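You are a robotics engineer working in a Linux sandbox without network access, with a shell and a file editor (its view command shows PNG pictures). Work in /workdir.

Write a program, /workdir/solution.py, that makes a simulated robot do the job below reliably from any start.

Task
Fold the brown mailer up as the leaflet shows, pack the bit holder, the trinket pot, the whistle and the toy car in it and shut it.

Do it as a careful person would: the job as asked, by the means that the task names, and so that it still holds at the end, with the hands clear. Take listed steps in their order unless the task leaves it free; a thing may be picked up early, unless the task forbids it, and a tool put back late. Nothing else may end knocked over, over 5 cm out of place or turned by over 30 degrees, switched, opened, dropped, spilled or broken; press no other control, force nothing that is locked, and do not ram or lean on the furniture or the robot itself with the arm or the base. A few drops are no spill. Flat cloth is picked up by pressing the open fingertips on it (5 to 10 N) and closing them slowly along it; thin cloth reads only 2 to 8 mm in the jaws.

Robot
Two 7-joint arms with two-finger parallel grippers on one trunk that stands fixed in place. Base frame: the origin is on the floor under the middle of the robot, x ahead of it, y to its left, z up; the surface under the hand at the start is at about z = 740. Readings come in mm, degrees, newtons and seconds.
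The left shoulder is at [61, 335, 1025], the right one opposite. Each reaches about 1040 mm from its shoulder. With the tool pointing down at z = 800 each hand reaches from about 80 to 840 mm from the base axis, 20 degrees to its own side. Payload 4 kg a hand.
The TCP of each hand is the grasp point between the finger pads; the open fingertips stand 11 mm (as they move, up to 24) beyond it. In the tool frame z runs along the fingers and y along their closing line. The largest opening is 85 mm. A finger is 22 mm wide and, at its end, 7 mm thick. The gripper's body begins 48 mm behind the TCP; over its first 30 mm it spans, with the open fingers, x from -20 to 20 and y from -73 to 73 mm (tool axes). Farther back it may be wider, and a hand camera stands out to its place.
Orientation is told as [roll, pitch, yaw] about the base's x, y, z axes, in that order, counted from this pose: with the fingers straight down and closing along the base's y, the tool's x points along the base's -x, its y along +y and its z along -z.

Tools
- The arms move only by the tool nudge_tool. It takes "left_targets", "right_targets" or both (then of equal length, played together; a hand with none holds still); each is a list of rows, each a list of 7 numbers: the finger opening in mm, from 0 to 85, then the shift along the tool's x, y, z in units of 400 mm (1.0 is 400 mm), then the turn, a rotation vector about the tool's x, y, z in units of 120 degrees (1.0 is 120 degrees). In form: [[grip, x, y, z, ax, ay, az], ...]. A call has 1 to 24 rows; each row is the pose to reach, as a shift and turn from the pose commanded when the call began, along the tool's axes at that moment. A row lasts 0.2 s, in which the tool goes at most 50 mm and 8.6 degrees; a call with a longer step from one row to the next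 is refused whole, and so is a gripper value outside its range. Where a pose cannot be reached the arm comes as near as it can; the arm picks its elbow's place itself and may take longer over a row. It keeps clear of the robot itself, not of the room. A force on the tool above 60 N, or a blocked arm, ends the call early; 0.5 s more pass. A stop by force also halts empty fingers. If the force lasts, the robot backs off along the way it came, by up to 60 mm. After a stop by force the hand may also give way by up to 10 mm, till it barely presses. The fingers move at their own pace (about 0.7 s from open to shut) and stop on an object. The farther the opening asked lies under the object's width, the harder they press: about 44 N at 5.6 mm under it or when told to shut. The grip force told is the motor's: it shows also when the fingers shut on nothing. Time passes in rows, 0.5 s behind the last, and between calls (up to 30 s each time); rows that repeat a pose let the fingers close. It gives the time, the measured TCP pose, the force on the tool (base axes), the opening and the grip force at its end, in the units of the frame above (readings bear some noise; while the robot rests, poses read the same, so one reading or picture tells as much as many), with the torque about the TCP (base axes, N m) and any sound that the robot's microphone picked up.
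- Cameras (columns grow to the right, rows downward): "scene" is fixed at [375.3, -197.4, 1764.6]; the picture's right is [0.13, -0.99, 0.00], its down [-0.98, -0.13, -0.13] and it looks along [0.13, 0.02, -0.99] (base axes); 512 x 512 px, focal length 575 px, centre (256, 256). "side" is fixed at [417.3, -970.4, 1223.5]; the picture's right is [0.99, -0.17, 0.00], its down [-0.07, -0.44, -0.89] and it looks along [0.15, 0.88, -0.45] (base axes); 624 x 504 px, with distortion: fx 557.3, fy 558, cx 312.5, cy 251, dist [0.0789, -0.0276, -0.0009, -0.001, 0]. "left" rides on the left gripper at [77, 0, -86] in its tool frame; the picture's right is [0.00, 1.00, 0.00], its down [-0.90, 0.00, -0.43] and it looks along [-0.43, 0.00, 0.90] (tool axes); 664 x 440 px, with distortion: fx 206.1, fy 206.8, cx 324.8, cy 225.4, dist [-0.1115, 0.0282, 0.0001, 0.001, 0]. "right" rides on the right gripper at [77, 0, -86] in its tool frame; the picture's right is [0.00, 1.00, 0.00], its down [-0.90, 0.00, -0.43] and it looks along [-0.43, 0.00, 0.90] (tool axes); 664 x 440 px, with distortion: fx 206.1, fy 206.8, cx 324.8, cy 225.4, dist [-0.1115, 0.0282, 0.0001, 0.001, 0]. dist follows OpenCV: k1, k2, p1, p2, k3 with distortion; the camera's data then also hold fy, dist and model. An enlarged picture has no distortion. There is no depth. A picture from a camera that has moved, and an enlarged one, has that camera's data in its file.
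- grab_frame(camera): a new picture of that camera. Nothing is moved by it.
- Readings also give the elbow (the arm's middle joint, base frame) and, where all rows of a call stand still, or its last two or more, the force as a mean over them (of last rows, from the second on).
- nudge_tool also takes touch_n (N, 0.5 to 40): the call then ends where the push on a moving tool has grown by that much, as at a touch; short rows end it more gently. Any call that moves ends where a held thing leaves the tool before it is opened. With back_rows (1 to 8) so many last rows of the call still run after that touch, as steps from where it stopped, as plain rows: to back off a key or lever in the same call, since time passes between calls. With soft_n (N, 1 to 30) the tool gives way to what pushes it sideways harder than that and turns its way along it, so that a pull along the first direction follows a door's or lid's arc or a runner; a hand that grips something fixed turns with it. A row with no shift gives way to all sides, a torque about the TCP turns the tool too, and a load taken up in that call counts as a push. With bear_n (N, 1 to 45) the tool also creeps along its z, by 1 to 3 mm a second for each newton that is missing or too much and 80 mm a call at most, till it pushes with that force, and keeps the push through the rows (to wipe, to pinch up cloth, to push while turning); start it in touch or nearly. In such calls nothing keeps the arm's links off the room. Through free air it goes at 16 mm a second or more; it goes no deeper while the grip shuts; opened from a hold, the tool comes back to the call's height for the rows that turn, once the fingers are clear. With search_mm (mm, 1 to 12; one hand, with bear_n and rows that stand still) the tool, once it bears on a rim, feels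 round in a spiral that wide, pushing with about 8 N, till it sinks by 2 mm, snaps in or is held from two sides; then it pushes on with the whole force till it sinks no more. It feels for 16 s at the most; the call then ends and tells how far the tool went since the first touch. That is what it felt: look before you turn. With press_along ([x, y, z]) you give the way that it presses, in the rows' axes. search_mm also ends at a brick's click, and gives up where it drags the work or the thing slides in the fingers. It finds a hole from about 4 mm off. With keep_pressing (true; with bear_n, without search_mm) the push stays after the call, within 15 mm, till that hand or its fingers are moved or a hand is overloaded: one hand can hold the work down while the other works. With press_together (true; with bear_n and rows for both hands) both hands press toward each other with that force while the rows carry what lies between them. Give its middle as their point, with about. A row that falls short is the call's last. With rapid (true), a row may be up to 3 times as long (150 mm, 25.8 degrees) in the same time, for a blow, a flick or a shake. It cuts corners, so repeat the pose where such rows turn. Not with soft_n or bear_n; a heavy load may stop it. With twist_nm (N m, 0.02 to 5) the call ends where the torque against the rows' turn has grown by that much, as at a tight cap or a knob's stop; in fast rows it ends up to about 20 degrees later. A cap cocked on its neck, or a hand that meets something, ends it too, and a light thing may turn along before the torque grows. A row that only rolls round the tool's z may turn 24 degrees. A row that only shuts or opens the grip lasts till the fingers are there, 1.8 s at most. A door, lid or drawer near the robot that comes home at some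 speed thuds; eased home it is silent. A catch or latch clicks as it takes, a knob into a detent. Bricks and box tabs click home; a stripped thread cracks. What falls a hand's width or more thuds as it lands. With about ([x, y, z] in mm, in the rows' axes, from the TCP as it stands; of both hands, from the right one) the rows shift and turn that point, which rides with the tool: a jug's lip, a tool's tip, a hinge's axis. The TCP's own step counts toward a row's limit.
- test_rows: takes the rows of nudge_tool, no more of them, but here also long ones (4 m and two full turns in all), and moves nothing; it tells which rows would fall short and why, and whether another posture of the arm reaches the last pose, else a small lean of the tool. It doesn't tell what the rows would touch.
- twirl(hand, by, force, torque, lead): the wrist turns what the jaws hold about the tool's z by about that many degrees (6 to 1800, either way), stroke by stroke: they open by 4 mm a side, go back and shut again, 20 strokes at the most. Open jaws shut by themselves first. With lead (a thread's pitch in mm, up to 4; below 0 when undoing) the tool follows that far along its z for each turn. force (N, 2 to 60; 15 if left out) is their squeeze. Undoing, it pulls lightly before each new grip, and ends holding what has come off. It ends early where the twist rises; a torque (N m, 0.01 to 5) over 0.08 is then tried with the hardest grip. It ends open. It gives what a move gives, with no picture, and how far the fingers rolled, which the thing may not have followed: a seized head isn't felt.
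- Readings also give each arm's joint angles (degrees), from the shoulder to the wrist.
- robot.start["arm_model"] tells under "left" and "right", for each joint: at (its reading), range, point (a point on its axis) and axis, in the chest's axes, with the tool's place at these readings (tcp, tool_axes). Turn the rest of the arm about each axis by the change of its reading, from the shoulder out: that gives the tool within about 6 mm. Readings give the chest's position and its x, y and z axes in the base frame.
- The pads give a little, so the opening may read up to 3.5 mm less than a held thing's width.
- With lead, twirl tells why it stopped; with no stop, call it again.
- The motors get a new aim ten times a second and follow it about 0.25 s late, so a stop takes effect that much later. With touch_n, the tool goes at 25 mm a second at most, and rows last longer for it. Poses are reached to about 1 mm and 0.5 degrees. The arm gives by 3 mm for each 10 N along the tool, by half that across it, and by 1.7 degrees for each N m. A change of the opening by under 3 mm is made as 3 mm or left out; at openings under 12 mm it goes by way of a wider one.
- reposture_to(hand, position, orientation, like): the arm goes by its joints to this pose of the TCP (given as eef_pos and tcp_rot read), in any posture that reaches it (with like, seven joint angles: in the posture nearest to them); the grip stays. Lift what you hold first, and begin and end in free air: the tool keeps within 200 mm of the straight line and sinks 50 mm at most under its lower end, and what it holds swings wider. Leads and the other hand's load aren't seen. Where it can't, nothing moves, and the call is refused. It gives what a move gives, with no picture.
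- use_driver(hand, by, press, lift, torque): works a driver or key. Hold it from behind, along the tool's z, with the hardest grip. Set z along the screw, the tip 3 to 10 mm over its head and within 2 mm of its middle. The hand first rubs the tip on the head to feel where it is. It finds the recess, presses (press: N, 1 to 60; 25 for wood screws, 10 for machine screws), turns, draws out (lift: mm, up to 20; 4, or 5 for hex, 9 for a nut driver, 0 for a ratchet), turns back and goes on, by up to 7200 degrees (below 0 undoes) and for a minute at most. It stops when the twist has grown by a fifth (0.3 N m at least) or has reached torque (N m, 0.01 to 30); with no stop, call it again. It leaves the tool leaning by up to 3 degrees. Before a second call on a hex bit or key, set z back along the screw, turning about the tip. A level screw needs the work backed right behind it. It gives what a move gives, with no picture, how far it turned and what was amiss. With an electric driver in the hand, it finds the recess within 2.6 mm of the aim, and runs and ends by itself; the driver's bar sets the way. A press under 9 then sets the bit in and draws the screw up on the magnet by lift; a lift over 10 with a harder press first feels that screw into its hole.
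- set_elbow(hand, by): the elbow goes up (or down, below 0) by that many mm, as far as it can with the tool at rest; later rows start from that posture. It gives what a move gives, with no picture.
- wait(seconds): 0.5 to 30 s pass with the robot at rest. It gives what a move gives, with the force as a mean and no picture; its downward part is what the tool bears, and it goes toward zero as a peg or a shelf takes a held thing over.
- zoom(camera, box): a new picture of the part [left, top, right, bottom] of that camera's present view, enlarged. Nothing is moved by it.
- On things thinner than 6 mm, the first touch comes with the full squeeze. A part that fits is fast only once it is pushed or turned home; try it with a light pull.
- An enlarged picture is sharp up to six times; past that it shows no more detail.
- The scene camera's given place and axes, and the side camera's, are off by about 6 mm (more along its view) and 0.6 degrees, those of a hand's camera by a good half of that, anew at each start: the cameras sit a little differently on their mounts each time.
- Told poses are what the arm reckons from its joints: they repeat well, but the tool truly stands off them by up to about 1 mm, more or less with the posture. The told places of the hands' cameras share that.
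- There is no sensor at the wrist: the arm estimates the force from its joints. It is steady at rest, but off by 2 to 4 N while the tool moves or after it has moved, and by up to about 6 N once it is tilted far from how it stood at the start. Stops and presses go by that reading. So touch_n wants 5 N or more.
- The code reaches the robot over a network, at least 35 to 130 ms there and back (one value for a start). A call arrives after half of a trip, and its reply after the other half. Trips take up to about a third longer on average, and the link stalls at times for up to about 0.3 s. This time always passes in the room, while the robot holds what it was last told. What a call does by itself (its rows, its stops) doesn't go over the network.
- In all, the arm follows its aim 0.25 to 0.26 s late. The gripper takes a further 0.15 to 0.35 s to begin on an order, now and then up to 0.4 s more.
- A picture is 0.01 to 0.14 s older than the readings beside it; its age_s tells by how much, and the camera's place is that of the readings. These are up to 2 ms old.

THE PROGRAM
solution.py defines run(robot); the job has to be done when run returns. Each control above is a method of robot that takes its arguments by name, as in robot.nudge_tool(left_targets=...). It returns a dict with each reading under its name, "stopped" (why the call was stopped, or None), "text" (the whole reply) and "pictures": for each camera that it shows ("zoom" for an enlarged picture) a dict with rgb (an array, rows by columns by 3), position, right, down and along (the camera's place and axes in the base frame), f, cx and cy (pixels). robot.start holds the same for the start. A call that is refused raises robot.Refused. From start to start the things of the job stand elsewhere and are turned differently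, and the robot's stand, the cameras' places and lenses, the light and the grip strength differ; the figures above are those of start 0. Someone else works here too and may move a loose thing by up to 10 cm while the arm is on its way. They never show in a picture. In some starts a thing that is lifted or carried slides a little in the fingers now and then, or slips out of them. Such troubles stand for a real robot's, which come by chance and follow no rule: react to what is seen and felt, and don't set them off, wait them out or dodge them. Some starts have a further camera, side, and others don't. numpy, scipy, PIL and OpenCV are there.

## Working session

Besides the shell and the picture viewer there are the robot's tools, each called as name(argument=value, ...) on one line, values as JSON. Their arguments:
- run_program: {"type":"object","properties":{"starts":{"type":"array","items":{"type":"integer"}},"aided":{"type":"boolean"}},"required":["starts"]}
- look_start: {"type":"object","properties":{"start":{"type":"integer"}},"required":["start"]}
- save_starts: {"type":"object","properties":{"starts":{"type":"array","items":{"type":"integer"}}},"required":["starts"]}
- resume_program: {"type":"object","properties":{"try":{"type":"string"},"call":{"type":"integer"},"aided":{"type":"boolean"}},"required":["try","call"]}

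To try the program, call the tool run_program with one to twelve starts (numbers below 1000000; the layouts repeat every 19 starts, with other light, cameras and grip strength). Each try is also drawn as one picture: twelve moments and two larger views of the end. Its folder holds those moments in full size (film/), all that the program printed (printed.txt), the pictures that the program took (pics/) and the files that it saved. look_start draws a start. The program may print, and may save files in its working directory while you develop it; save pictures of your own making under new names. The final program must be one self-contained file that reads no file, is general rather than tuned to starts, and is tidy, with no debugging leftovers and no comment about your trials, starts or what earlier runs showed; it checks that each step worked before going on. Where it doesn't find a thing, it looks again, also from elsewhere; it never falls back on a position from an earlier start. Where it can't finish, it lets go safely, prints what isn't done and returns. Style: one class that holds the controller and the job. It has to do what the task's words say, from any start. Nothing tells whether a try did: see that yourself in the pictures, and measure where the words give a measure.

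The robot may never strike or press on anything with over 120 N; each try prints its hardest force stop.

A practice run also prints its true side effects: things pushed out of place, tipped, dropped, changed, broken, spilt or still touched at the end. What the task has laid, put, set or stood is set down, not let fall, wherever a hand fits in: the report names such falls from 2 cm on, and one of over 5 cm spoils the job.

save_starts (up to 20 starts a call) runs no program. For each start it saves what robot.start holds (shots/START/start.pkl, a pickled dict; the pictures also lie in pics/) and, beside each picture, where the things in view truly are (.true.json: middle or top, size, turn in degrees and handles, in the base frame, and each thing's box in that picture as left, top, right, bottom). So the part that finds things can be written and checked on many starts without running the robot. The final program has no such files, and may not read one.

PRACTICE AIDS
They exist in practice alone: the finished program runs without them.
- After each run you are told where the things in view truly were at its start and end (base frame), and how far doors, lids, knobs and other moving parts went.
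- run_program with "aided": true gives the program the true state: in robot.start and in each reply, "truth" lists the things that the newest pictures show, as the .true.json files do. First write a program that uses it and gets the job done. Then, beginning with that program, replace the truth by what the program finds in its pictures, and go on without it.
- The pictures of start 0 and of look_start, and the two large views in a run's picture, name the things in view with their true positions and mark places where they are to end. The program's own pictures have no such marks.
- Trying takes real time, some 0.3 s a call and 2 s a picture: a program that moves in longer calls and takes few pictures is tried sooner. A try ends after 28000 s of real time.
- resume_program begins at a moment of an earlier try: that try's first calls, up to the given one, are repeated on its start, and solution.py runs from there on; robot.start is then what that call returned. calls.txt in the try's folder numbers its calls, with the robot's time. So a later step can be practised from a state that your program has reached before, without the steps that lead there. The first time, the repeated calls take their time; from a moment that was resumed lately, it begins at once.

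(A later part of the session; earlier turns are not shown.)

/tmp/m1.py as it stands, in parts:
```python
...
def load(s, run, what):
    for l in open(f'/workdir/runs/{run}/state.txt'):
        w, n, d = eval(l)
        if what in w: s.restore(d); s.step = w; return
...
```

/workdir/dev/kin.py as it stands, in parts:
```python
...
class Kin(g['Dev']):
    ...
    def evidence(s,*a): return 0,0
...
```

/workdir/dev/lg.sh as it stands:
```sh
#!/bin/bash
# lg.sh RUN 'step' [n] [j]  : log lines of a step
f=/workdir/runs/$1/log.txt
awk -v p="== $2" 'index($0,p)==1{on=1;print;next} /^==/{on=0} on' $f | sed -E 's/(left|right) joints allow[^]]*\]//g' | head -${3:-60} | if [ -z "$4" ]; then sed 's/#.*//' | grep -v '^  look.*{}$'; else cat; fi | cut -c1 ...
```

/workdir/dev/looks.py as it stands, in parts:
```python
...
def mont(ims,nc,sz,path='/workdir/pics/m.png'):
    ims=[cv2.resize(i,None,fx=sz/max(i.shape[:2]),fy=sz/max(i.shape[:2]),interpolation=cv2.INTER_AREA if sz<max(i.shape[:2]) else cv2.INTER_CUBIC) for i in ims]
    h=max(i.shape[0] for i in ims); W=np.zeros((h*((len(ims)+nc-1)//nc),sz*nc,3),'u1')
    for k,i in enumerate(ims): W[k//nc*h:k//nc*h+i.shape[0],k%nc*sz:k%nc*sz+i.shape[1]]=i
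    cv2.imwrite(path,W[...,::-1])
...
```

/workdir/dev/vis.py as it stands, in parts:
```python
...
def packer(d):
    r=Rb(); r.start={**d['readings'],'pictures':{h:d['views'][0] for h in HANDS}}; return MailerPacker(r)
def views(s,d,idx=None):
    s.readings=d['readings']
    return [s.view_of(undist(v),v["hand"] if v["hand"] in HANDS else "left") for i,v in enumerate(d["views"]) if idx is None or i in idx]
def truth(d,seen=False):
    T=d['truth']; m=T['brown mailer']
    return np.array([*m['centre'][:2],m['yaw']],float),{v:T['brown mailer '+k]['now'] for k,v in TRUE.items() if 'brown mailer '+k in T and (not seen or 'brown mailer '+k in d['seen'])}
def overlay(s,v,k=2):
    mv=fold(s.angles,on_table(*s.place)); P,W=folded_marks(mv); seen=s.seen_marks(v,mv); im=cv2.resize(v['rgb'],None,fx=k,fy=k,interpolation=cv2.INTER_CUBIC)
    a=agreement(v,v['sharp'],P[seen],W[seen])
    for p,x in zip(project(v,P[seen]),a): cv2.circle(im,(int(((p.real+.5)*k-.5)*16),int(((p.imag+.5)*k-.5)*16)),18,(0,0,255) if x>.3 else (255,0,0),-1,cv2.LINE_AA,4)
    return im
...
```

run_program(starts=[6,46,51,36], aided=true)

```text
start 6: the program ran to its end; ended at 845 s after 525 calls; force stops 0; side effects: none; picture: runs/074_start6/film.png
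truly, at the start (base frame, mm): brown mailer middle [388.0, -100.0, 741.0], turned -89.0 degrees; bit holder middle [373.0, 219.0, 753.0], turned -91.0 degrees; brown mailer inside top [392.0, -100.0, 743.0], turned -89.0 degrees; trinket pot middle [471.0, 197.0, 753.0], turned -84.0 degrees; whistle middle [423.0, 237.0, 752.0], turned -99.0 degrees; toy car middle [532.0, 217.0, 754.0], turned -88.0 degrees; brown mailer lid middle [567.0, -97.0, 741.0], turned to -0.0 degrees (shut 90.0, open 0.0); brown mailer back wall middle [478.0, -99.0, 741.0], turned to -0.0 degrees (shut 90.0, open 0.0); brown mailer right lid wing middle [570.0, -206.0, 741.0], turned to 0.0 degrees (shut 90.0, open 0.0); brown mailer right back ear middle [479.0, -221.0, 741.0], turned to 0.0 degrees (shut 90.0, open 0.0); brown mailer tuck flap middle [652.0, -96.0, 741.0], turned to -0.0 degrees (shut 90.0, open 0.0); order tray middle [447.0, 219.0, 746.0], turned -94.0 degrees; brown mailer left lid wing middle [567.0, 11.0, 741.0], turned to 0.0 degrees (shut 90.0, open 0.0); brown mailer right outer wall middle [389.0, -228.0, 741.0], turned to 0.0 degrees (shut 90.0, open 0.0); brown mailer left back ear middle [475.0, 23.0, 741.0], turned to 0.0 degrees (shut 90.0, open 0.0); brown mailer right wall top middle [390.0, -260.0, 741.0], turned to 0.0 degrees (shut 90.0, open 0.0)
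truly, at the end (base frame, mm): brown mailer middle [513.0, -92.0, 741.0], turned -95.0 degrees; bit holder middle [516.0, -43.0, 752.0], turned -95.0 degrees; brown mailer inside top [517.0, -92.0, 743.0], turned -95.0 degrees; trinket pot middle [544.0, -96.0, 752.0], turned 144.0 degrees; whistle middle [487.0, -89.0, 751.0], turned 180.0 degrees; toy car middle [508.0, -143.0, 753.0], turned -96.0 degrees; brown mailer left wall top middle [521.0, 3.0, 800.0], turned to 80.4 degrees (shut 90.0, open 0.0); brown mailer right wall top middle [504.0, -186.0, 800.0], turned to 83.1 degrees (shut 90.0, open 0.0); brown mailer left outer wall middle [521.0, 7.0, 771.0], turned to 89.6 degrees (shut 90.0, open 0.0); brown mailer right outer wall middle [504.0, -190.0, 771.0], turned to 89.6 degrees (shut 90.0, open 0.0); brown mailer left lid wing middle [520.0, -4.0, 776.0], turned to 89.1 degrees (shut 90.0, open 0.0); brown mailer left inner wall middle [521.0, 0.0, 772.0], turned to 98.8 degrees (shut 90.0, open 0.0); brown mailer left front ear middle [487.0, 6.0, 770.0], turned to 89.5 degrees (shut 90.0, open 0.0); brown mailer right front ear middle [470.0, -183.0, 770.0], turned to 89.5 degrees (shut 90.0, open 0.0); brown mailer right lid wing middle [505.0, -178.0, 776.0], turned to 89.7 degrees (shut 90.0, open 0.0); brown mailer right inner wall middle [505.0, -183.0, 772.0], turned to 96.1 degrees (shut 90.0, open 0.0)
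truly, parts that move: brown mailer lid turns from 90 (shut) to 0 (open) degrees: -0 at the start, -68.2 to 91.2 on the way, 91.2 at the end; brown mailer back wall turns from 90 (shut) to 0 (open) degrees: -0 at the start, -0 to 141.1 on the way, 91 at the end; brown mailer right lid wing turns from 90 (shut) to 0 (open) degrees: 0 at the start, -9.8 to 155.9 on the way, 89.7 at the end; brown mailer right back ear turns from 90 (shut) to 0 (open) degrees: 0 at the start, -13.2 to 128.5 on the way, 89.5 at the end; brown mailer tuck flap turns from 90 (shut) to 0 (open) degrees: -0 at the start, -0 to 111.8 on the way, 88.3 at the end; brown mailer left lid wing turns from 90 (shut) to 0 (open) degrees: 0 at the start, -0.1 to 160.1 on the way, 89.1 at the end; brown mailer right outer wall turns from 90 (shut) to 0 (open) degrees: 0 at the start, 0 to 96 on the way, 89.6 at the end; brown mailer left back ear turns from 90 (shut) to 0 (open) degrees: 0 at the start, -13.2 to 128.6 on the way, 89.6 at the end
FAILED sliding the mailer into free room calls 78 91
FAILED folding the left wing calls 321 340
A move was cut short: the fingers do not get down round the bit holder
  (call 411 )
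The mailer is folded, packed and shut.
elbow 42 at 255 calls 525

start 46: the program ran to its end; ended at 646 s after 394 calls; force stops 0; side effects: none; picture: runs/074_start46/film.png
truly, at the start (base frame, mm): brown mailer middle [390.0, -221.0, 741.0], turned -113.0 degrees; bit holder middle [332.0, 157.0, 753.0], turned -85.0 degrees; brown mailer inside top [393.0, -223.0, 743.0], turned -113.0 degrees; trinket pot middle [431.0, 146.0, 753.0], turned -78.0 degrees; whistle middle [379.0, 181.0, 752.0], turned -93.0 degrees; toy car middle [490.0, 174.0, 754.0], turned -82.0 degrees; brown mailer back wall middle [473.0, -257.0, 741.0], turned to -0.0 degrees (shut 90.0, open 0.0); brown mailer lid middle [555.0, -291.0, 741.0], turned to -0.0 degrees (shut 90.0, open 0.0); brown mailer right lid wing middle [514.0, -391.0, 741.0], turned to 0.0 degrees (shut 90.0, open 0.0); brown mailer right back ear middle [425.0, -369.0, 741.0], turned to 0.0 degrees (shut 90.0, open 0.0); brown mailer left lid wing middle [598.0, -192.0, 741.0], turned to 0.0 degrees (shut 90.0, open 0.0); brown mailer tuck flap middle [634.0, -324.0, 741.0], turned to -0.0 degrees (shut 90.0, open 0.0); brown mailer left back ear middle [519.0, -143.0, 741.0], turned to 0.0 degrees (shut 90.0, open 0.0); brown mailer right outer wall middle [340.0, -339.0, 741.0], turned to 0.0 degrees (shut 90.0, open 0.0); brown mailer left outer wall middle [439.0, -104.0, 741.0], turned to 0.0 degrees (shut 90.0, open 0.0); order tray middle [405.0, 165.0, 746.0], turned -88.0 degrees
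truly, at the end (base frame, mm): brown mailer middle [457.0, -167.0, 741.0], turned -90.0 degrees; bit holder middle [332.0, 157.0, 753.0], turned -85.0 degrees; brown mailer inside top [461.0, -167.0, 743.0], turned -90.0 degrees; trinket pot middle [431.0, 146.0, 753.0], turned -78.0 degrees; whistle middle [379.0, 181.0, 752.0], turned -93.0 degrees; toy car middle [490.0, 174.0, 754.0], turned -82.0 degrees; brown mailer right inner wall middle [457.0, -340.0, 792.0], turned to 28.1 degrees (shut 90.0, open 0.0); brown mailer right wall top middle [457.0, -322.0, 766.0], turned to 6.8 degrees (shut 90.0, open 0.0); brown mailer left lid wing middle [574.0, -59.0, 846.0], turned to 0.1 degrees (shut 90.0, open 0.0); brown mailer right lid wing middle [572.0, -276.0, 847.0], turned to 4.9 degrees (shut 90.0, open 0.0); brown mailer left wall top middle [458.0, -13.0, 752.0], turned to 106.2 degrees (shut 90.0, open 0.0); brown mailer right front ear middle [416.0, -270.0, 774.0], turned to 74.0 degrees (shut 90.0, open 0.0); brown mailer left front ear middle [417.0, -70.0, 774.0], turned to 84.8 degrees (shut 90.0, open 0.0); brown mailer right back ear middle [505.0, -275.0, 775.0], turned to 61.2 degrees (shut 90.0, open 0.0); brown mailer right outer wall middle [457.0, -292.0, 753.0], turned to 22.9 degrees (shut 90.0, open 0.0); brown mailer left back ear middle [503.0, -69.0, 777.0], turned to 82.2 degrees (shut 90.0, open 0.0)
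truly, parts that move: brown mailer back wall turns from 90 (shut) to 0 (open) degrees: -0 at the start, -0 to 139.9 on the way, 71.5 at the end; brown mailer lid turns from 90 (shut) to 0 (open) degrees: -0 at the start, -36.2 to 4.5 on the way, -16.7 at the end; brown mailer right lid wing turns from 90 (shut) to 0 (open) degrees: 0 at the start, -9.2 to 72.4 on the way, 4.9 at the end; brown mailer right back ear turns from 90 (shut) to 0 (open) degrees: 0 at the start, -10.8 to 130.6 on the way, 61.2 at the end; brown mailer left lid wing turns from 90 (shut) to 0 (open) degrees: 0 at the start, 0 to 0.1 on the way, 0.1 at the end; brown mailer tuck flap turns from 90 (shut) to 0 (open) degrees: -0 at the start, -0 to -0 on the way, 0 at the end; brown mailer left back ear turns from 90 (shut) to 0 (open) degrees: 0 at the start, -10.8 to 129.9 on the way, 82.2 at the end; brown mailer right outer wall turns from 90 (shut) to 0 (open) degrees: 0 at the start, 0 to 96.5 on the way, 22.9 at the end
FAILED sliding the mailer into free room calls 88 101
FAILED locking the left inner wall calls 261 298
FAILED locking the left inner wall calls 298 330
FAILED locking the left inner wall calls 330 365
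FAILED locking the left inner wall calls 365 394
Not done: locking the left inner wall; locking the right inner wall; folding the left wing; folding the right wing; folding the tuck flap; packing the four things; shutting the lid
elbow 52 at 341 calls 394

start 51: the program ran to its end; ended at 800 s after 463 calls; force stops 0; side effects: none; picture: runs/074_start51/film.png
truly, at the start (base frame, mm): brown mailer middle [362.0, -111.0, 741.0], turned -111.0 degrees; bit holder middle [377.0, 234.0, 753.0], turned -87.0 degrees; brown mailer inside top [366.0, -112.0, 743.0], turned -111.0 degrees; trinket pot middle [476.0, 218.0, 753.0], turned -80.0 degrees; whistle middle [425.0, 255.0, 752.0], turned -95.0 degrees; toy car middle [536.0, 243.0, 754.0], turned -84.0 degrees; brown mailer lid middle [530.0, -174.0, 741.0], turned to -0.0 degrees (shut 90.0, open 0.0); brown mailer back wall middle [447.0, -143.0, 741.0], turned to -0.0 degrees (shut 90.0, open 0.0); brown mailer left lid wing middle [570.0, -73.0, 741.0], turned to 0.0 degrees (shut 90.0, open 0.0); brown mailer tuck flap middle [610.0, -204.0, 741.0], turned to -0.0 degrees (shut 90.0, open 0.0); brown mailer left back ear middle [489.0, -28.0, 741.0], turned to 0.0 degrees (shut 90.0, open 0.0); brown mailer right lid wing middle [493.0, -276.0, 741.0], turned to 0.0 degrees (shut 90.0, open 0.0); order tray middle [451.0, 238.0, 746.0], turned -90.0 degrees; brown mailer right back ear middle [402.0, -257.0, 741.0], turned to 0.0 degrees (shut 90.0, open 0.0); brown mailer left outer wall middle [407.0, 9.0, 741.0], turned to 0.0 degrees (shut 90.0, open 0.0); leaflet middle [812.0, -132.0, 873.0], turned -93.0 degrees
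truly, at the end (base frame, mm): brown mailer middle [494.0, -59.0, 741.0], turned -94.0 degrees; bit holder middle [377.0, 234.0, 753.0], turned -87.0 degrees; brown mailer inside top [498.0, -59.0, 743.0], turned -94.0 degrees; trinket pot middle [476.0, 218.0, 753.0], turned -80.0 degrees; whistle middle [425.0, 255.0, 752.0], turned -95.0 degrees; toy car middle [536.0, 243.0, 754.0], turned -84.0 degrees; brown mailer left lid wing middle [553.0, 21.0, 864.0], turned to 97.5 degrees (shut 90.0, open 0.0); brown mailer right lid wing middle [541.0, -147.0, 864.0], turned to 97.9 degrees (shut 90.0, open 0.0); brown mailer left wall top middle [501.0, 36.0, 800.0], turned to 81.8 degrees (shut 90.0, open 0.0); brown mailer right wall top middle [487.0, -154.0, 800.0], turned to 83.0 degrees (shut 90.0, open 0.0); brown mailer left outer wall middle [501.0, 39.0, 771.0], turned to 89.6 degrees (shut 90.0, open 0.0); brown mailer right outer wall middle [487.0, -157.0, 771.0], turned to 89.6 degrees (shut 90.0, open 0.0); brown mailer left inner wall middle [501.0, 32.0, 772.0], turned to 97.5 degrees (shut 90.0, open 0.0); brown mailer left front ear middle [467.0, 38.0, 769.0], turned to 89.5 degrees (shut 90.0, open 0.0); brown mailer right inner wall middle [488.0, -150.0, 772.0], turned to 96.3 degrees (shut 90.0, open 0.0); brown mailer right front ear middle [453.0, -152.0, 769.0], turned to 89.5 degrees (shut 90.0, open 0.0)
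truly, parts that move: brown mailer lid turns from 90 (shut) to 0 (open) degrees: -0 at the start, -35.8 to 3.2 on the way, -9.7 at the end; brown mailer back wall turns from 90 (shut) to 0 (open) degrees: -0 at the start, -0 to 139.5 on the way, 89.1 at the end; brown mailer left lid wing turns from 90 (shut) to 0 (open) degrees: 0 at the start, -0.4 to 164 on the way, 97.5 at the end; brown mailer tuck flap turns from 90 (shut) to 0 (open) degrees: -0 at the start, -0 to 0.1 on the way, 0.1 at the end; brown mailer left back ear turns from 90 (shut) to 0 (open) degrees: 0 at the start, -10 to 128.8 on the way, 89.5 at the end; brown mailer right lid wing turns from 90 (shut) to 0 (open) degrees: 0 at the start, -12.1 to 163.6 on the way, 97.9 at the end; brown mailer right back ear turns from 90 (shut) to 0 (open) degrees: 0 at the start, -10 to 128.9 on the way, 89.5 at the end; brown mailer left outer wall turns from 90 (shut) to 0 (open) degrees: 0 at the start, 0 to 95.9 on the way, 89.6 at the end
FAILED sliding the mailer into free room calls 78 91
FAILED folding the left wing calls 330 349
FAILED folding the left wing calls 349 368
FAILED folding the right wing calls 387 406
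FAILED folding the right wing calls 406 425
FAILED folding the right wing calls 425 444
FAILED folding the right wing calls 444 463
Not done: folding the right wing; folding the tuck flap; packing the four things; shutting the lid
elbow 34 at 265 calls 463

start 36: the program ran to its end; ended at 852 s after 530 calls; force stops 0; side effects: none; picture: runs/074_start36/film.png
truly, at the start (base frame, mm): brown mailer middle [423.0, -237.0, 741.0], turned -86.0 degrees; bit holder middle [430.0, 91.0, 753.0], turned -105.0 degrees; brown mailer inside top [427.0, -237.0, 743.0], turned -86.0 degrees; trinket pot middle [520.0, 46.0, 753.0], turned -98.0 degrees; whistle middle [483.0, 97.0, 752.0], turned -113.0 degrees; toy car middle [585.0, 52.0, 754.0], turned -102.0 degrees; brown mailer right back ear middle [521.0, -353.0, 741.0], turned to 0.0 degrees (shut 90.0, open 0.0); brown mailer right lid wing middle [611.0, -332.0, 741.0], turned to 0.0 degrees (shut 90.0, open 0.0); brown mailer back wall middle [514.0, -231.0, 741.0], turned to -0.0 degrees (shut 90.0, open 0.0); brown mailer lid middle [602.0, -224.0, 741.0], turned to -0.0 degrees (shut 90.0, open 0.0); order tray middle [502.0, 73.0, 746.0], turned -108.0 degrees; brown mailer right outer wall middle [432.0, -364.0, 741.0], turned to 0.0 degrees (shut 90.0, open 0.0); brown mailer right wall top middle [435.0, -397.0, 741.0], turned to 0.0 degrees (shut 90.0, open 0.0); brown mailer right inner wall middle [437.0, -428.0, 741.0], turned to 0.0 degrees (shut 90.0, open 0.0); brown mailer tuck flap middle [687.0, -218.0, 741.0], turned to -0.0 degrees (shut 90.0, open 0.0); brown mailer left lid wing middle [596.0, -116.0, 741.0], turned to 0.0 degrees (shut 90.0, open 0.0)
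truly, at the end (base frame, mm): brown mailer middle [460.0, -213.0, 741.0], turned -93.0 degrees; bit holder middle [461.0, -165.0, 752.0], turned -93.0 degrees; brown mailer inside top [464.0, -214.0, 743.0], turned -93.0 degrees; trinket pot middle [490.0, -216.0, 752.0], turned 145.0 degrees; whistle middle [435.0, -207.0, 751.0], turned -164.0 degrees; toy car middle [457.0, -263.0, 753.0], turned -94.0 degrees; brown mailer left wall top middle [466.0, -118.0, 800.0], turned to 80.8 degrees (shut 90.0, open 0.0); brown mailer right wall top middle [455.0, -309.0, 800.0], turned to 84.3 degrees (shut 90.0, open 0.0); brown mailer left outer wall middle [466.0, -115.0, 771.0], turned to 89.6 degrees (shut 90.0, open 0.0); brown mailer right outer wall middle [455.0, -312.0, 771.0], turned to 89.5 degrees (shut 90.0, open 0.0); brown mailer left lid wing middle [465.0, -126.0, 776.0], turned to 89.0 degrees (shut 90.0, open 0.0); brown mailer left inner wall middle [466.0, -122.0, 772.0], turned to 98.4 degrees (shut 90.0, open 0.0); brown mailer left front ear middle [432.0, -116.0, 770.0], turned to 89.5 degrees (shut 90.0, open 0.0); brown mailer right front ear middle [420.0, -306.0, 770.0], turned to 89.5 degrees (shut 90.0, open 0.0); brown mailer right inner wall middle [455.0, -305.0, 772.0], turned to 95.0 degrees (shut 90.0, open 0.0); brown mailer right lid wing middle [455.0, -299.0, 776.0], turned to 94.8 degrees (shut 90.0, open 0.0)
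truly, parts that move: brown mailer right back ear turns from 90 (shut) to 0 (open) degrees: 0 at the start, -13.1 to 130.9 on the way, 89.5 at the end; brown mailer right lid wing turns from 90 (shut) to 0 (open) degrees: 0 at the start, -11.4 to 160 on the way, 94.8 at the end; brown mailer back wall turns from 90 (shut) to 0 (open) degrees: -0 at the start, -0 to 141 on the way, 91.3 at the end; brown mailer lid turns from 90 (shut) to 0 (open) degrees: -0 at the start, -69.2 to 90.9 on the way, 90.9 at the end; brown mailer right outer wall turns from 90 (shut) to 0 (open) degrees: 0 at the start, 0 to 97.8 on the way, 89.5 at the end; brown mailer right wall top turns from 90 (shut) to 0 (open) degrees: 0 at the start, -0.1 to 98.1 on the way, 84.3 at the end; brown mailer right inner wall turns from 90 (shut) to 0 (open) degrees: 0 at the start, 0 to 108.8 on the way, 95 at the end; brown mailer tuck flap turns from 90 (shut) to 0 (open) degrees: -0 at the start, -0 to 111.6 on the way, 88.7 at the end
FAILED folding the right wing calls 358 377
The mailer is folded, packed and shut.
elbow 99 at 260 calls 530
```

```bash
cd /workdir; dev/lg.sh 074_start46 'locking the left' 32 | cut -c1-200 | grep -vE 'retire'; echo; for r in 6 51 36; do echo s$r; grep -E 'look.*[LR]W=' runs/074_start$r/log.txt | cut -c1-170; done
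```

```text
== locking the left inner wall call 261
[262] 412 hold_walls_upright R(104.6,1.0,134.1|-3,-1,0|85) RBE=75 
  look 41 q [0.61] [467.9, -137.8, -90.1] err [0.8, -0.1, -0.1] {} 1.2s
[265] 415 hold_walls_upright R(103.6,-1.1,68.6|-2,-1,2|85)  
[266] 416 hold_walls_upright R(104.1,-0.4,61.7|-0,-0,3|85)  
[267] 417 hold_walls_upright R(104.1,-0.6,59.4|-1,-1,4|69) back=76 front=78 RBE=76 RO=45 
[268] 418 hold_walls_upright R(103.5,-0.5,57.1|-1,-2,2|57) back=78 front=82 RBE=75 RFE=76 RO=38 
[269] 419 hold_walls_upright R(103.3,-0.4,56.1|-1,-2,5|54) back=80 front=83 RBE=76 RFE=77 RO=36 
  look 42 q [0.51] [468.1, -137.5, -90.2] err [0.5, 0.1, -0.2] {front=84/83, back=81/80, lid=-18/-16} 1.3s
[272] 422 hold_walls_upright R(103.7,0.2,55.5|-0,-3,8|54) front=84 RO=35 
  look 43 q [0.52] [468.1, -137.4, -90.1] err [0.4, 0.1, -0.1] {front=85/84, back=82/80, lid=-18/-16} 2.0s
[275] 425 crease_ridge L(-215.2,-4.4,50.2|-2,0,3|0) LO=43 RO=34 
[276] 430 crease_ridge L(-91.0,-3.6,61.9|-7,-5,24|0) LBE=101 LFE=108 LO=92 LT=71 LI=27 RBE=77 RFE=78 RO=37 box=(468,-139,-90,0) 
[277] 433 crease_ridge L(-91.0,-3.5,61.7|-7,-5,24|0) R(104.6,-0.3,54.9|-0,-2,7|54) LBE=100 LFE=107 LT=73 LI=26 
[278] 434 crease_ridge L(-169.7,-4.3,80.3|-0,0,0|0) LFE=82 LO=51 LT=39 LI=30 RO=36 
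[279] 438 roll_in L(-179.5,-4.3,76.8|-2,-0,-1|60) LO=50 
[280] 441 roll_in L(-84.6,-4.5,55.0|-1,-3,3|60) LBE=89 LFE=89 LO=88 LT=60 LI=47 
[281] 443 roll_in L(-84.8,-4.2,53.4|-1,-3,3|48) LBE=88 LFE=88 LO=82 LT=64 LI=50 
[282] 446 roll_in L(-85.3,-4.6,12.1|0,-1,3|33) LBE=89 LFE=89 LO=88 LT=72 LI=85 
[283] 450 roll_in L(-94.3,-5.0,12.3|-1,-0,1|12) LBE=90 LFE=90 LO=90 LT=67 LI=110 RBE=76 RFE=79 RO=37 box=(468,-137,-90,0) stopped in row 13 (left hand): the held thing left the tool; the commanded pos
[284] 451 roll_in L(-93.9,-4.0,12.5|-2,-1,2|12) LI=109 RBE=77 
[285] 453 roll_in L(-94.3,-3.7,12.5|-3,0,1|9) LT=68 LI=112 RFE=80 RO=38 box=(468,-138,-90,0) 
[286] 456 roll_in L(-94.3,-2.2,4.6|-5,-1,19|9) LT=69 LI=111 
[287] 457 roll_in L(-94.2,-4.0,5.1|-2,1,1|9) box=(467,-138,-90,0) 
[288] 458 roll_in L(-93.4,-3.7,7.4|-1,-0,0|41) LBE=89 LFE=89 LO=89 LT=62 LI=100 RO=39 
[289] 460 roll_in L(-94.8,-3.7,30.0|-1,-1,-1|85) LBE=88 LO=84 LT=50 LI=80 box=(468,-137,-90,0) 
[290] 462 roll_in L(-116.4,-3.7,110.5|-1,-1,-0|85) LFE=82 LO=51 LT=41 LI=65 RFE=79 
  look 44 q [0.62] [467.5, -137.5, -90.0] err [0.5, -0.5, 0.0] {LO=50, LT=61/41, LI=42, front=84/84, back=83/83, lid=-17/-16} 1.8s

s6
  look 6 q [0.61] [398.2, -116.1, -90.0] err [0.1, 0.2, 0.0] {RW=29/26, front=0, back=0/-0, lid=0/0} 1.3s
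  look 7 q [0.64] [395.3, -115.3, -90.1] err [0.3, -1.7, -0.1] {RW=36, front=0, back=0, lid=0} 1.3s
  look 10 q [0.79] [393.4, -114.4, -90.3] err [0.4, -1.6, -0.3] {back=77, lid=-17, RW=6/5, front=-2} 2.9s
  look 48 q [0.56] [513.4, -92.2, -95.2] err [0.3, -1.5, -0.2] {LW=81/89, lid=-6, front=88, back=88} 1.8s
  look 51 q [0.57] [512.0, -93.0, -95.3] err [0.2, -2.0, -0.3] {LW=87/94, lid=-6, front=88, back=88} 2.2s
  look 54 q [0.56] [511.9, -92.7, -95.2] err [0.8, -1.0, -0.2] {RW=89/90, lid=-5, front=88, back=88} 2.8s
s51
  look 6 q [0.6] [379.8, -96.1, -91.9] err [3.1, -0.1, 0.1] {RW=28/28, front=0, back=0/-0, lid=0/0} 1.3s
  look 7 q [0.67] [378.5, -92.5, -91.6] err [-0.5, -0.5, 0.4] {RW=36, front=0, back=0, lid=0} 1.3s
  look 10 q [0.79] [376.5, -89.9, -91.5] err [-0.0, -1.5, 0.5] {back=77, lid=-18, RW=6/5, front=-2} 2.8s
  look 50 q [0.65] [499.0, -61.4, -93.9] err [0.5, -1.0, 0.1] {LW=-12/90, lid=-7, front=88, back=88} 1.9s
  look 53 q [0.61] [498.1, -62.7, -93.9] err [-0.2, -0.9, 0.1] {LW=-21/96, lid=-8, front=88, back=88} 2.6s
  look 56 q [0.68] [497.8, -63.2, -93.9] err [0.3, -1.1, 0.1] {LW=92/98, lid=-8, front=88, back=88} 3.3s
  look 59 q [0.62] [496.9, -61.8, -93.8] err [-0.2, -0.1, 0.2] {RW=-21/90, lid=-7, front=88, back=88} 2.2s
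  look 62 q [0.64] [495.6, -61.1, -93.7] err [0.1, -0.4, 0.3] {RW=-21/95, lid=-7, front=88, back=88} 2.6s
  look 65 q [0.66] [494.6, -60.5, -93.6] err [0.6, -0.4, 0.4] {RW=57/96, lid=-8, front=88, back=88} 1.9s
  look 68 q [0.67] [493.5, -59.5, -93.6] err [0.5, -0.5, 0.4] {RW=56/98, lid=-8, front=88, back=88} 1.3s
s36
  look 8 q [0.62] [398.0, -290.4, -90.3] err [0.4, 0.0, 0.7] {RW=29/28, front=0, back=0/-0, lid=0/0} 1.4s
  look 9 q [0.75] [395.2, -287.5, -90.1] err [-0.5, -0.8, -0.1] {RW=37, front=0, back=0, lid=0} 1.4s
  look 12 q [0.77] [393.6, -285.5, -90.3] err [-0.5, -0.4, -0.3] {back=78, lid=-17, RW=4/4, front=1} 3.1s
  look 51 q [0.62] [461.3, -216.4, -93.4] err [-0.5, -0.8, 0.6] {LW=88/88, lid=-8, front=88, back=88} 3.4s
  look 54 q [0.58] [460.8, -215.6, -93.4] err [-0.4, -0.2, -0.4] {RW=-20/90, lid=-8, front=88, back=88} 2.2s
  look 57 q [0.64] [460.3, -213.6, -93.4] err [-0.4, 0.2, -0.4] {RW=87/95, lid=-8, front=88, back=88} 2.7s
```

```bash
cd /workdir && for r in 6 51 36; do echo s$r; dev/lg.sh 074_start$r 'locking the left' 22 | grep -E 'look|hold_walls|crease|click' | tail -n +5 | cut -c1-150; done; dev/lg.sh 074_start6 'packing' 22 | cut -c1-170
```

```text
s6
[250] 407 hold_walls_upright R(103.9,0.4,59.4|1,1,5|70) back=76 front=79 RO=43 
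[251] 408 hold_walls_upright R(103.6,-0.6,56.6|1,-1,4|57) back=80 front=85 RFE=76 RO=30 
[252] 410 hold_walls_upright R(103.5,-0.5,56.0|1,-0,6|55) back=81 front=86 RO=26 
  look 39 q [0.53] [513.6, -91.6, -92.2] err [0.7, -1.4, -0.2] {front=86/86, back=82/81, lid=-18/-17} 1.9s
[255] 413 crease_ridge L(-216.0,-3.7,50.3|-1,1,0|0) LO=44 
[256] 418 crease_ridge L(-92.3,-3.9,62.2|-7,-6,24|0) LBE=94 LFE=97 LO=91 LT=68 LI=31 box=(515,-92,-92,0) 
[257] 421 crease_ridge L(-91.8,-3.6,61.2|-6,-5,23|0) R(103.6,-0.9,55.9|2,1,5|54) LBE=95 LT=78 LI=29 
[258] 423 crease_ridge L(-169.4,-5.1,79.5|1,0,1|0) LFE=84 LO=51 LT=40 
s51
[257] 432 hold_walls_upright R(103.6,0.7,60.2|-0,0,2|71) back=75 front=76 RO=49 
[258] 434 hold_walls_upright R(103.5,0.9,57.5|-1,2,4|57) back=81 front=79 RBE=75 RFE=76 RO=39 
[259] 435 hold_walls_upright R(103.2,1.6,56.7|-1,2,6|55) front=81 RO=38 
  look 40 q [0.63] [500.3, -59.3, -92.1] err [0.3, -0.6, 0.9] {front=82/81, back=82/81, lid=-17/-16} 2.1s
[262] 439 hold_walls_upright R(103.6,2.3,55.9|-0,1,9|55) back=82 front=82 RO=36 
  look 41 q [0.62] [500.5, -59.1, -92.1] err [0.1, -0.5, 0.9] {front=83/82, back=83/82, lid=-17/-16} 1.1s
[265] 442 crease_ridge L(-215.5,-2.9,50.7|1,-2,0|0) LO=42 
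[266] 446 crease_ridge L(-90.6,-4.3,61.4|-5,-7,26|0) LBE=101 LFE=100 LO=92 LT=76 LI=27 RBE=77 RFE=77 box=(501,-60,-93,0) 
[267] 449 crease_ridge L(-90.6,-4.3,61.3|-5,-7,26|0) R(103.9,1.9,55.3|-1,2,7|55) LT=77 LI=26 
[268] 451 crease_ridge L(-169.2,-4.6,79.0|1,-1,1|0) LFE=82 LO=51 LT=42 LI=29 
[275] 471 roll_in L(-94.2,-3.3,6.0|-2,-6,24|10) LT=81 LI=99 RBE=77 RFE=76 RO=29 heard: click, click 
s36
[255] 408 hold_walls_upright R(103.8,-0.3,60.3|-1,0,3|71) back=74 front=75 RO=50 
[256] 410 hold_walls_upright R(103.3,-0.2,57.4|-1,-2,5|58) back=80 front=81 RBE=77 RFE=76 RO=41 RI=29 
[257] 411 hold_walls_upright R(103.2,0.1,56.5|-1,-2,7|55) back=81 front=83 RFE=77 RO=38 
  look 39 q [0.59] [489.3, -260.7, -91.4] err [-0.2, -0.7, 0.6] {front=84/83, back=83/81, lid=-20/-17} 2.3s
[260] 415 crease_ridge L(-215.0,-3.9,50.6|1,-1,3|0) LO=44 RBE=78 
[261] 420 crease_ridge L(-90.5,-2.8,61.4|-4,-4,19|0) LBE=104 LFE=107 LO=92 LT=70 LI=29 RBE=80 RFE=80 RO=41 box=(490,-265,-92,0) 
[262] 422 crease_ridge L(-90.5,-2.7,61.3|-4,-4,19|0) R(104.4,0.0,56.7|-1,-1,8|55) LT=71 LI=27 
[263] 424 crease_ridge L(-169.6,-4.4,80.5|-0,-0,1|0) LFE=82 LO=50 LT=38 LI=29 RBE=81 
== packing the four things call 402
  look 58 q [0.56] [511.6, -92.2, -95.3] err [1.4, -1.3, -0.3] {} 0.7s
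  things 58 {}
  things 58 {}
  packed {}
[405] 678 aim_at L(-375.2,-99.1,150.9|-1,-0,0|42)  
  things 59 {'BH': (1584, [372.0, 218.0], [-1.0, -0.0]), 'TP': (1602, [470.0, 196.0], [-1.0, -1.0]), 'whistle': (680, [420.0, 224.0], [1.0, -6.0]), 'TC': (1293, [532.0, 2
[407] 680 go_over L(-320.2,-168.3,87.9|-1,0,1|42)  
  things 60 {'BH': (1495, [372.0, 220.0], [-0.0, 1.0]), 'TP': (1744, [471.0, 196.0], [-0.0, -1.0]), 'whistle': (731, [422.0, 225.0], [2.0, -5.0])}
[409] 680 aim_at L(-297.7,-166.9,88.3|-1,0,1|42)  
[410] 682 lower L(-298.9,-167.3,41.8|-1,0,0|42)  
[411] 684 lower L(-298.1,-168.6,21.8|-1,-0,2|42)  stopped in row 6 (left hand): the force on the tool changed by as much as was asked; the commanded pose now lies on the 
LETGO RuntimeError: the fingers do not get down round the bit holder
[412] 685 let_go L(-298.5,-167.8,91.8|-1,-0,-1|42)  
[413] 686 retire L(-299.0,-167.3,145.1|-1,-0,-1|42)  
[414] 688 retire L(-198.4,-15.8,163.9|-1,0,0|0)  
  look 61 q [0.57] [511.7, -92.4, -95.3] err [1.5, -1.1, -0.3] {} 0.8s
  things 61 {}
  things 61 {}
  packed {}
[417] 690 aim_at L(-376.5,-98.0,150.4|-1,1,0|42)  
  things 62 {'BH': (1662, [357.0, 193.0], [-1.0, -0.0]), 'TP': (1594, [470.0, 196.0], [-1.0, -1.0]), 'whistle': (671, [420.0, 224.0], [1.0, -6.0]), 'TC': (1288, [531.0, 2
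```

```bash
cd /workdir && cat > /tmp/t2.py <<'EOF'
import sys; sys.path.insert(0,'/workdir/dev')
from vis import *
ims=[]
for run,n,w in (('074_start51',50,'left wing'),('074_start51',65,'right wing'),('074_start36',54,'right wing'),('074_start6',48,'left wing')):
    d=load(run,n); s=packer(d); st=d['state']; s.place=np.array(st['place']); s.angles=dict(st['angles']); s.mount={h:np.array(m) for h,m in st['mount'].items()}
    V=views(s,d,[len(d['views'])-2,len(d['views'])-1]); p,t=truth(d); print(run,{k:(s.angles[k],t[k]) for k in('back','lid','left wing','right wing','tuck')})
    s.angles.update({k:t[k] for k in('back','lid','left wing','right wing')})
    for f in('soft','sharp'):
        e=[int(s.evidence(V,{**s.angles,w:a},f)[0]) for a in range(-24,115,6)]; print(f,[x-e[4] for x in e])
    if n in(50,65): ims+=[overlay(s,v) for v in V]
mont(ims,2,640)
EOF
python3 /tmp/t2.py; grep -A16 'sliding' runs/074_start6/log.txt | grep -E 'slide_to|look' | head -8 | cut -c1-130
```

```text
074_start51 {'back': (88.0, 89.3), 'lid': (-7.4, -9.8), 'left wing': (-12.0, 90.2), 'right wing': (6.2, 4.6), 'tuck': (0.0, 0.1)}
soft [9, 9, 5, 3, 0, -3, -5, -9, -11, -14, -19, -24, -24, -9, 22, 2, -1, 8, 28, 46, 18, -4, -2, 6]
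sharp [12, 6, 2, 1, 0, -2, -2, -6, -7, -9, -10, -11, -11, -6, 7, 3, -1, 3, 27, 27, 5, -3, 4, 6]
074_start51 {'back': (88.0, 89.1), 'lid': (-8.4, -9.7), 'left wing': (91.7, 97.5), 'right wing': (57.0, 95.7), 'tuck': (0.0, 0.1)}
soft [5, 4, 2, 3, 0, 0, 0, 0, -2, -4, -7, -14, -5, 9, 10, -3, -16, -5, 18, 30, 39, 18, 3, 2]
sharp [4, 1, 0, 1, 0, -1, 0, 1, -1, -3, -3, -7, -1, 4, 4, -1, -9, -2, 14, 23, 18, 10, 4, 5]
074_start36 {'back': (88.0, 89.4), 'lid': (-7.7, -9.9), 'left wing': (88.3, 86.4), 'right wing': (-20.5, 90.4), 'tuck': (0.0, 0.0)}
soft [0, 4, 2, 1, 0, 0, 1, -2, -4, -11, -17, -26, -11, 33, 6, 18, 4, 10, 34, 53, 27, 2, -2, -3]
sharp [2, 4, 2, 1, 0, 1, 3, 0, -2, -8, -11, -18, -8, 28, 5, 16, 2, 3, 30, 30, 13, 5, 5, 5]
074_start6 {'back': (88.0, 89.3), 'lid': (-5.6, -7.6), 'left wing': (81.1, 89.3), 'right wing': (5.9, 4.8), 'tuck': (0.0, 0.0)}
soft [8, 11, 6, 0, 0, 0, 0, -1, 0, -1, -5, -12, -8, 3, 12, 9, 3, 20, 37, 39, 9, -8, -7, -6]
sharp [5, 6, 1, 0, 0, 1, 0, 1, 1, 1, -1, -5, -2, 2, 4, 10, 0, 12, 30, 12, 3, -3, -2, 2]
  look 11 q [0.77] [393.7, -114.6, -90.3] err [0.6, -1.3, -0.3] {} 1.2s
  look 12 q [0.78] [393.7, -114.6, -90.3] err [0.6, -1.2, -0.3] {} 1.4s
[87] 145 slide_to L(6.2,115.7,4.5|0,-4,7|0) back=71 lid=-17 box=(501,-133,-92,0) # [60, 60, 40, 72, -51, 59, 80] [-59, 23, -54, 11
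[88] 147 slide_to L(-13.3,-6.5,118.8|0,1,0|0) box=(502,-133,-92,0) # [61, 52, 44, 67, -45, 71, 74] [-59, 23, -54, 117, 0, 51, 97] 
  look 13 q [0.76] [500.0, -133.1, -91.8] err [0.1, -2.0, 0.2] {} 1.4s
  look 14 q [0.76] [500.1, -133.5, -91.8] err [0.5, -1.9, 0.2] {} 1.2s
  look 15 q [0.8] [500.1, -133.4, -91.7] err [0.5, -1.9, 0.3] {} 1.2s
[101] 161 slide_to L(-13.7,11.2,4.2|1,-4,10|0) back=70 box=(519,-135,-92,0) # [59, 60, 39, 72, -50, 58, 82] [-46, 33, -47, 100, 5,
```

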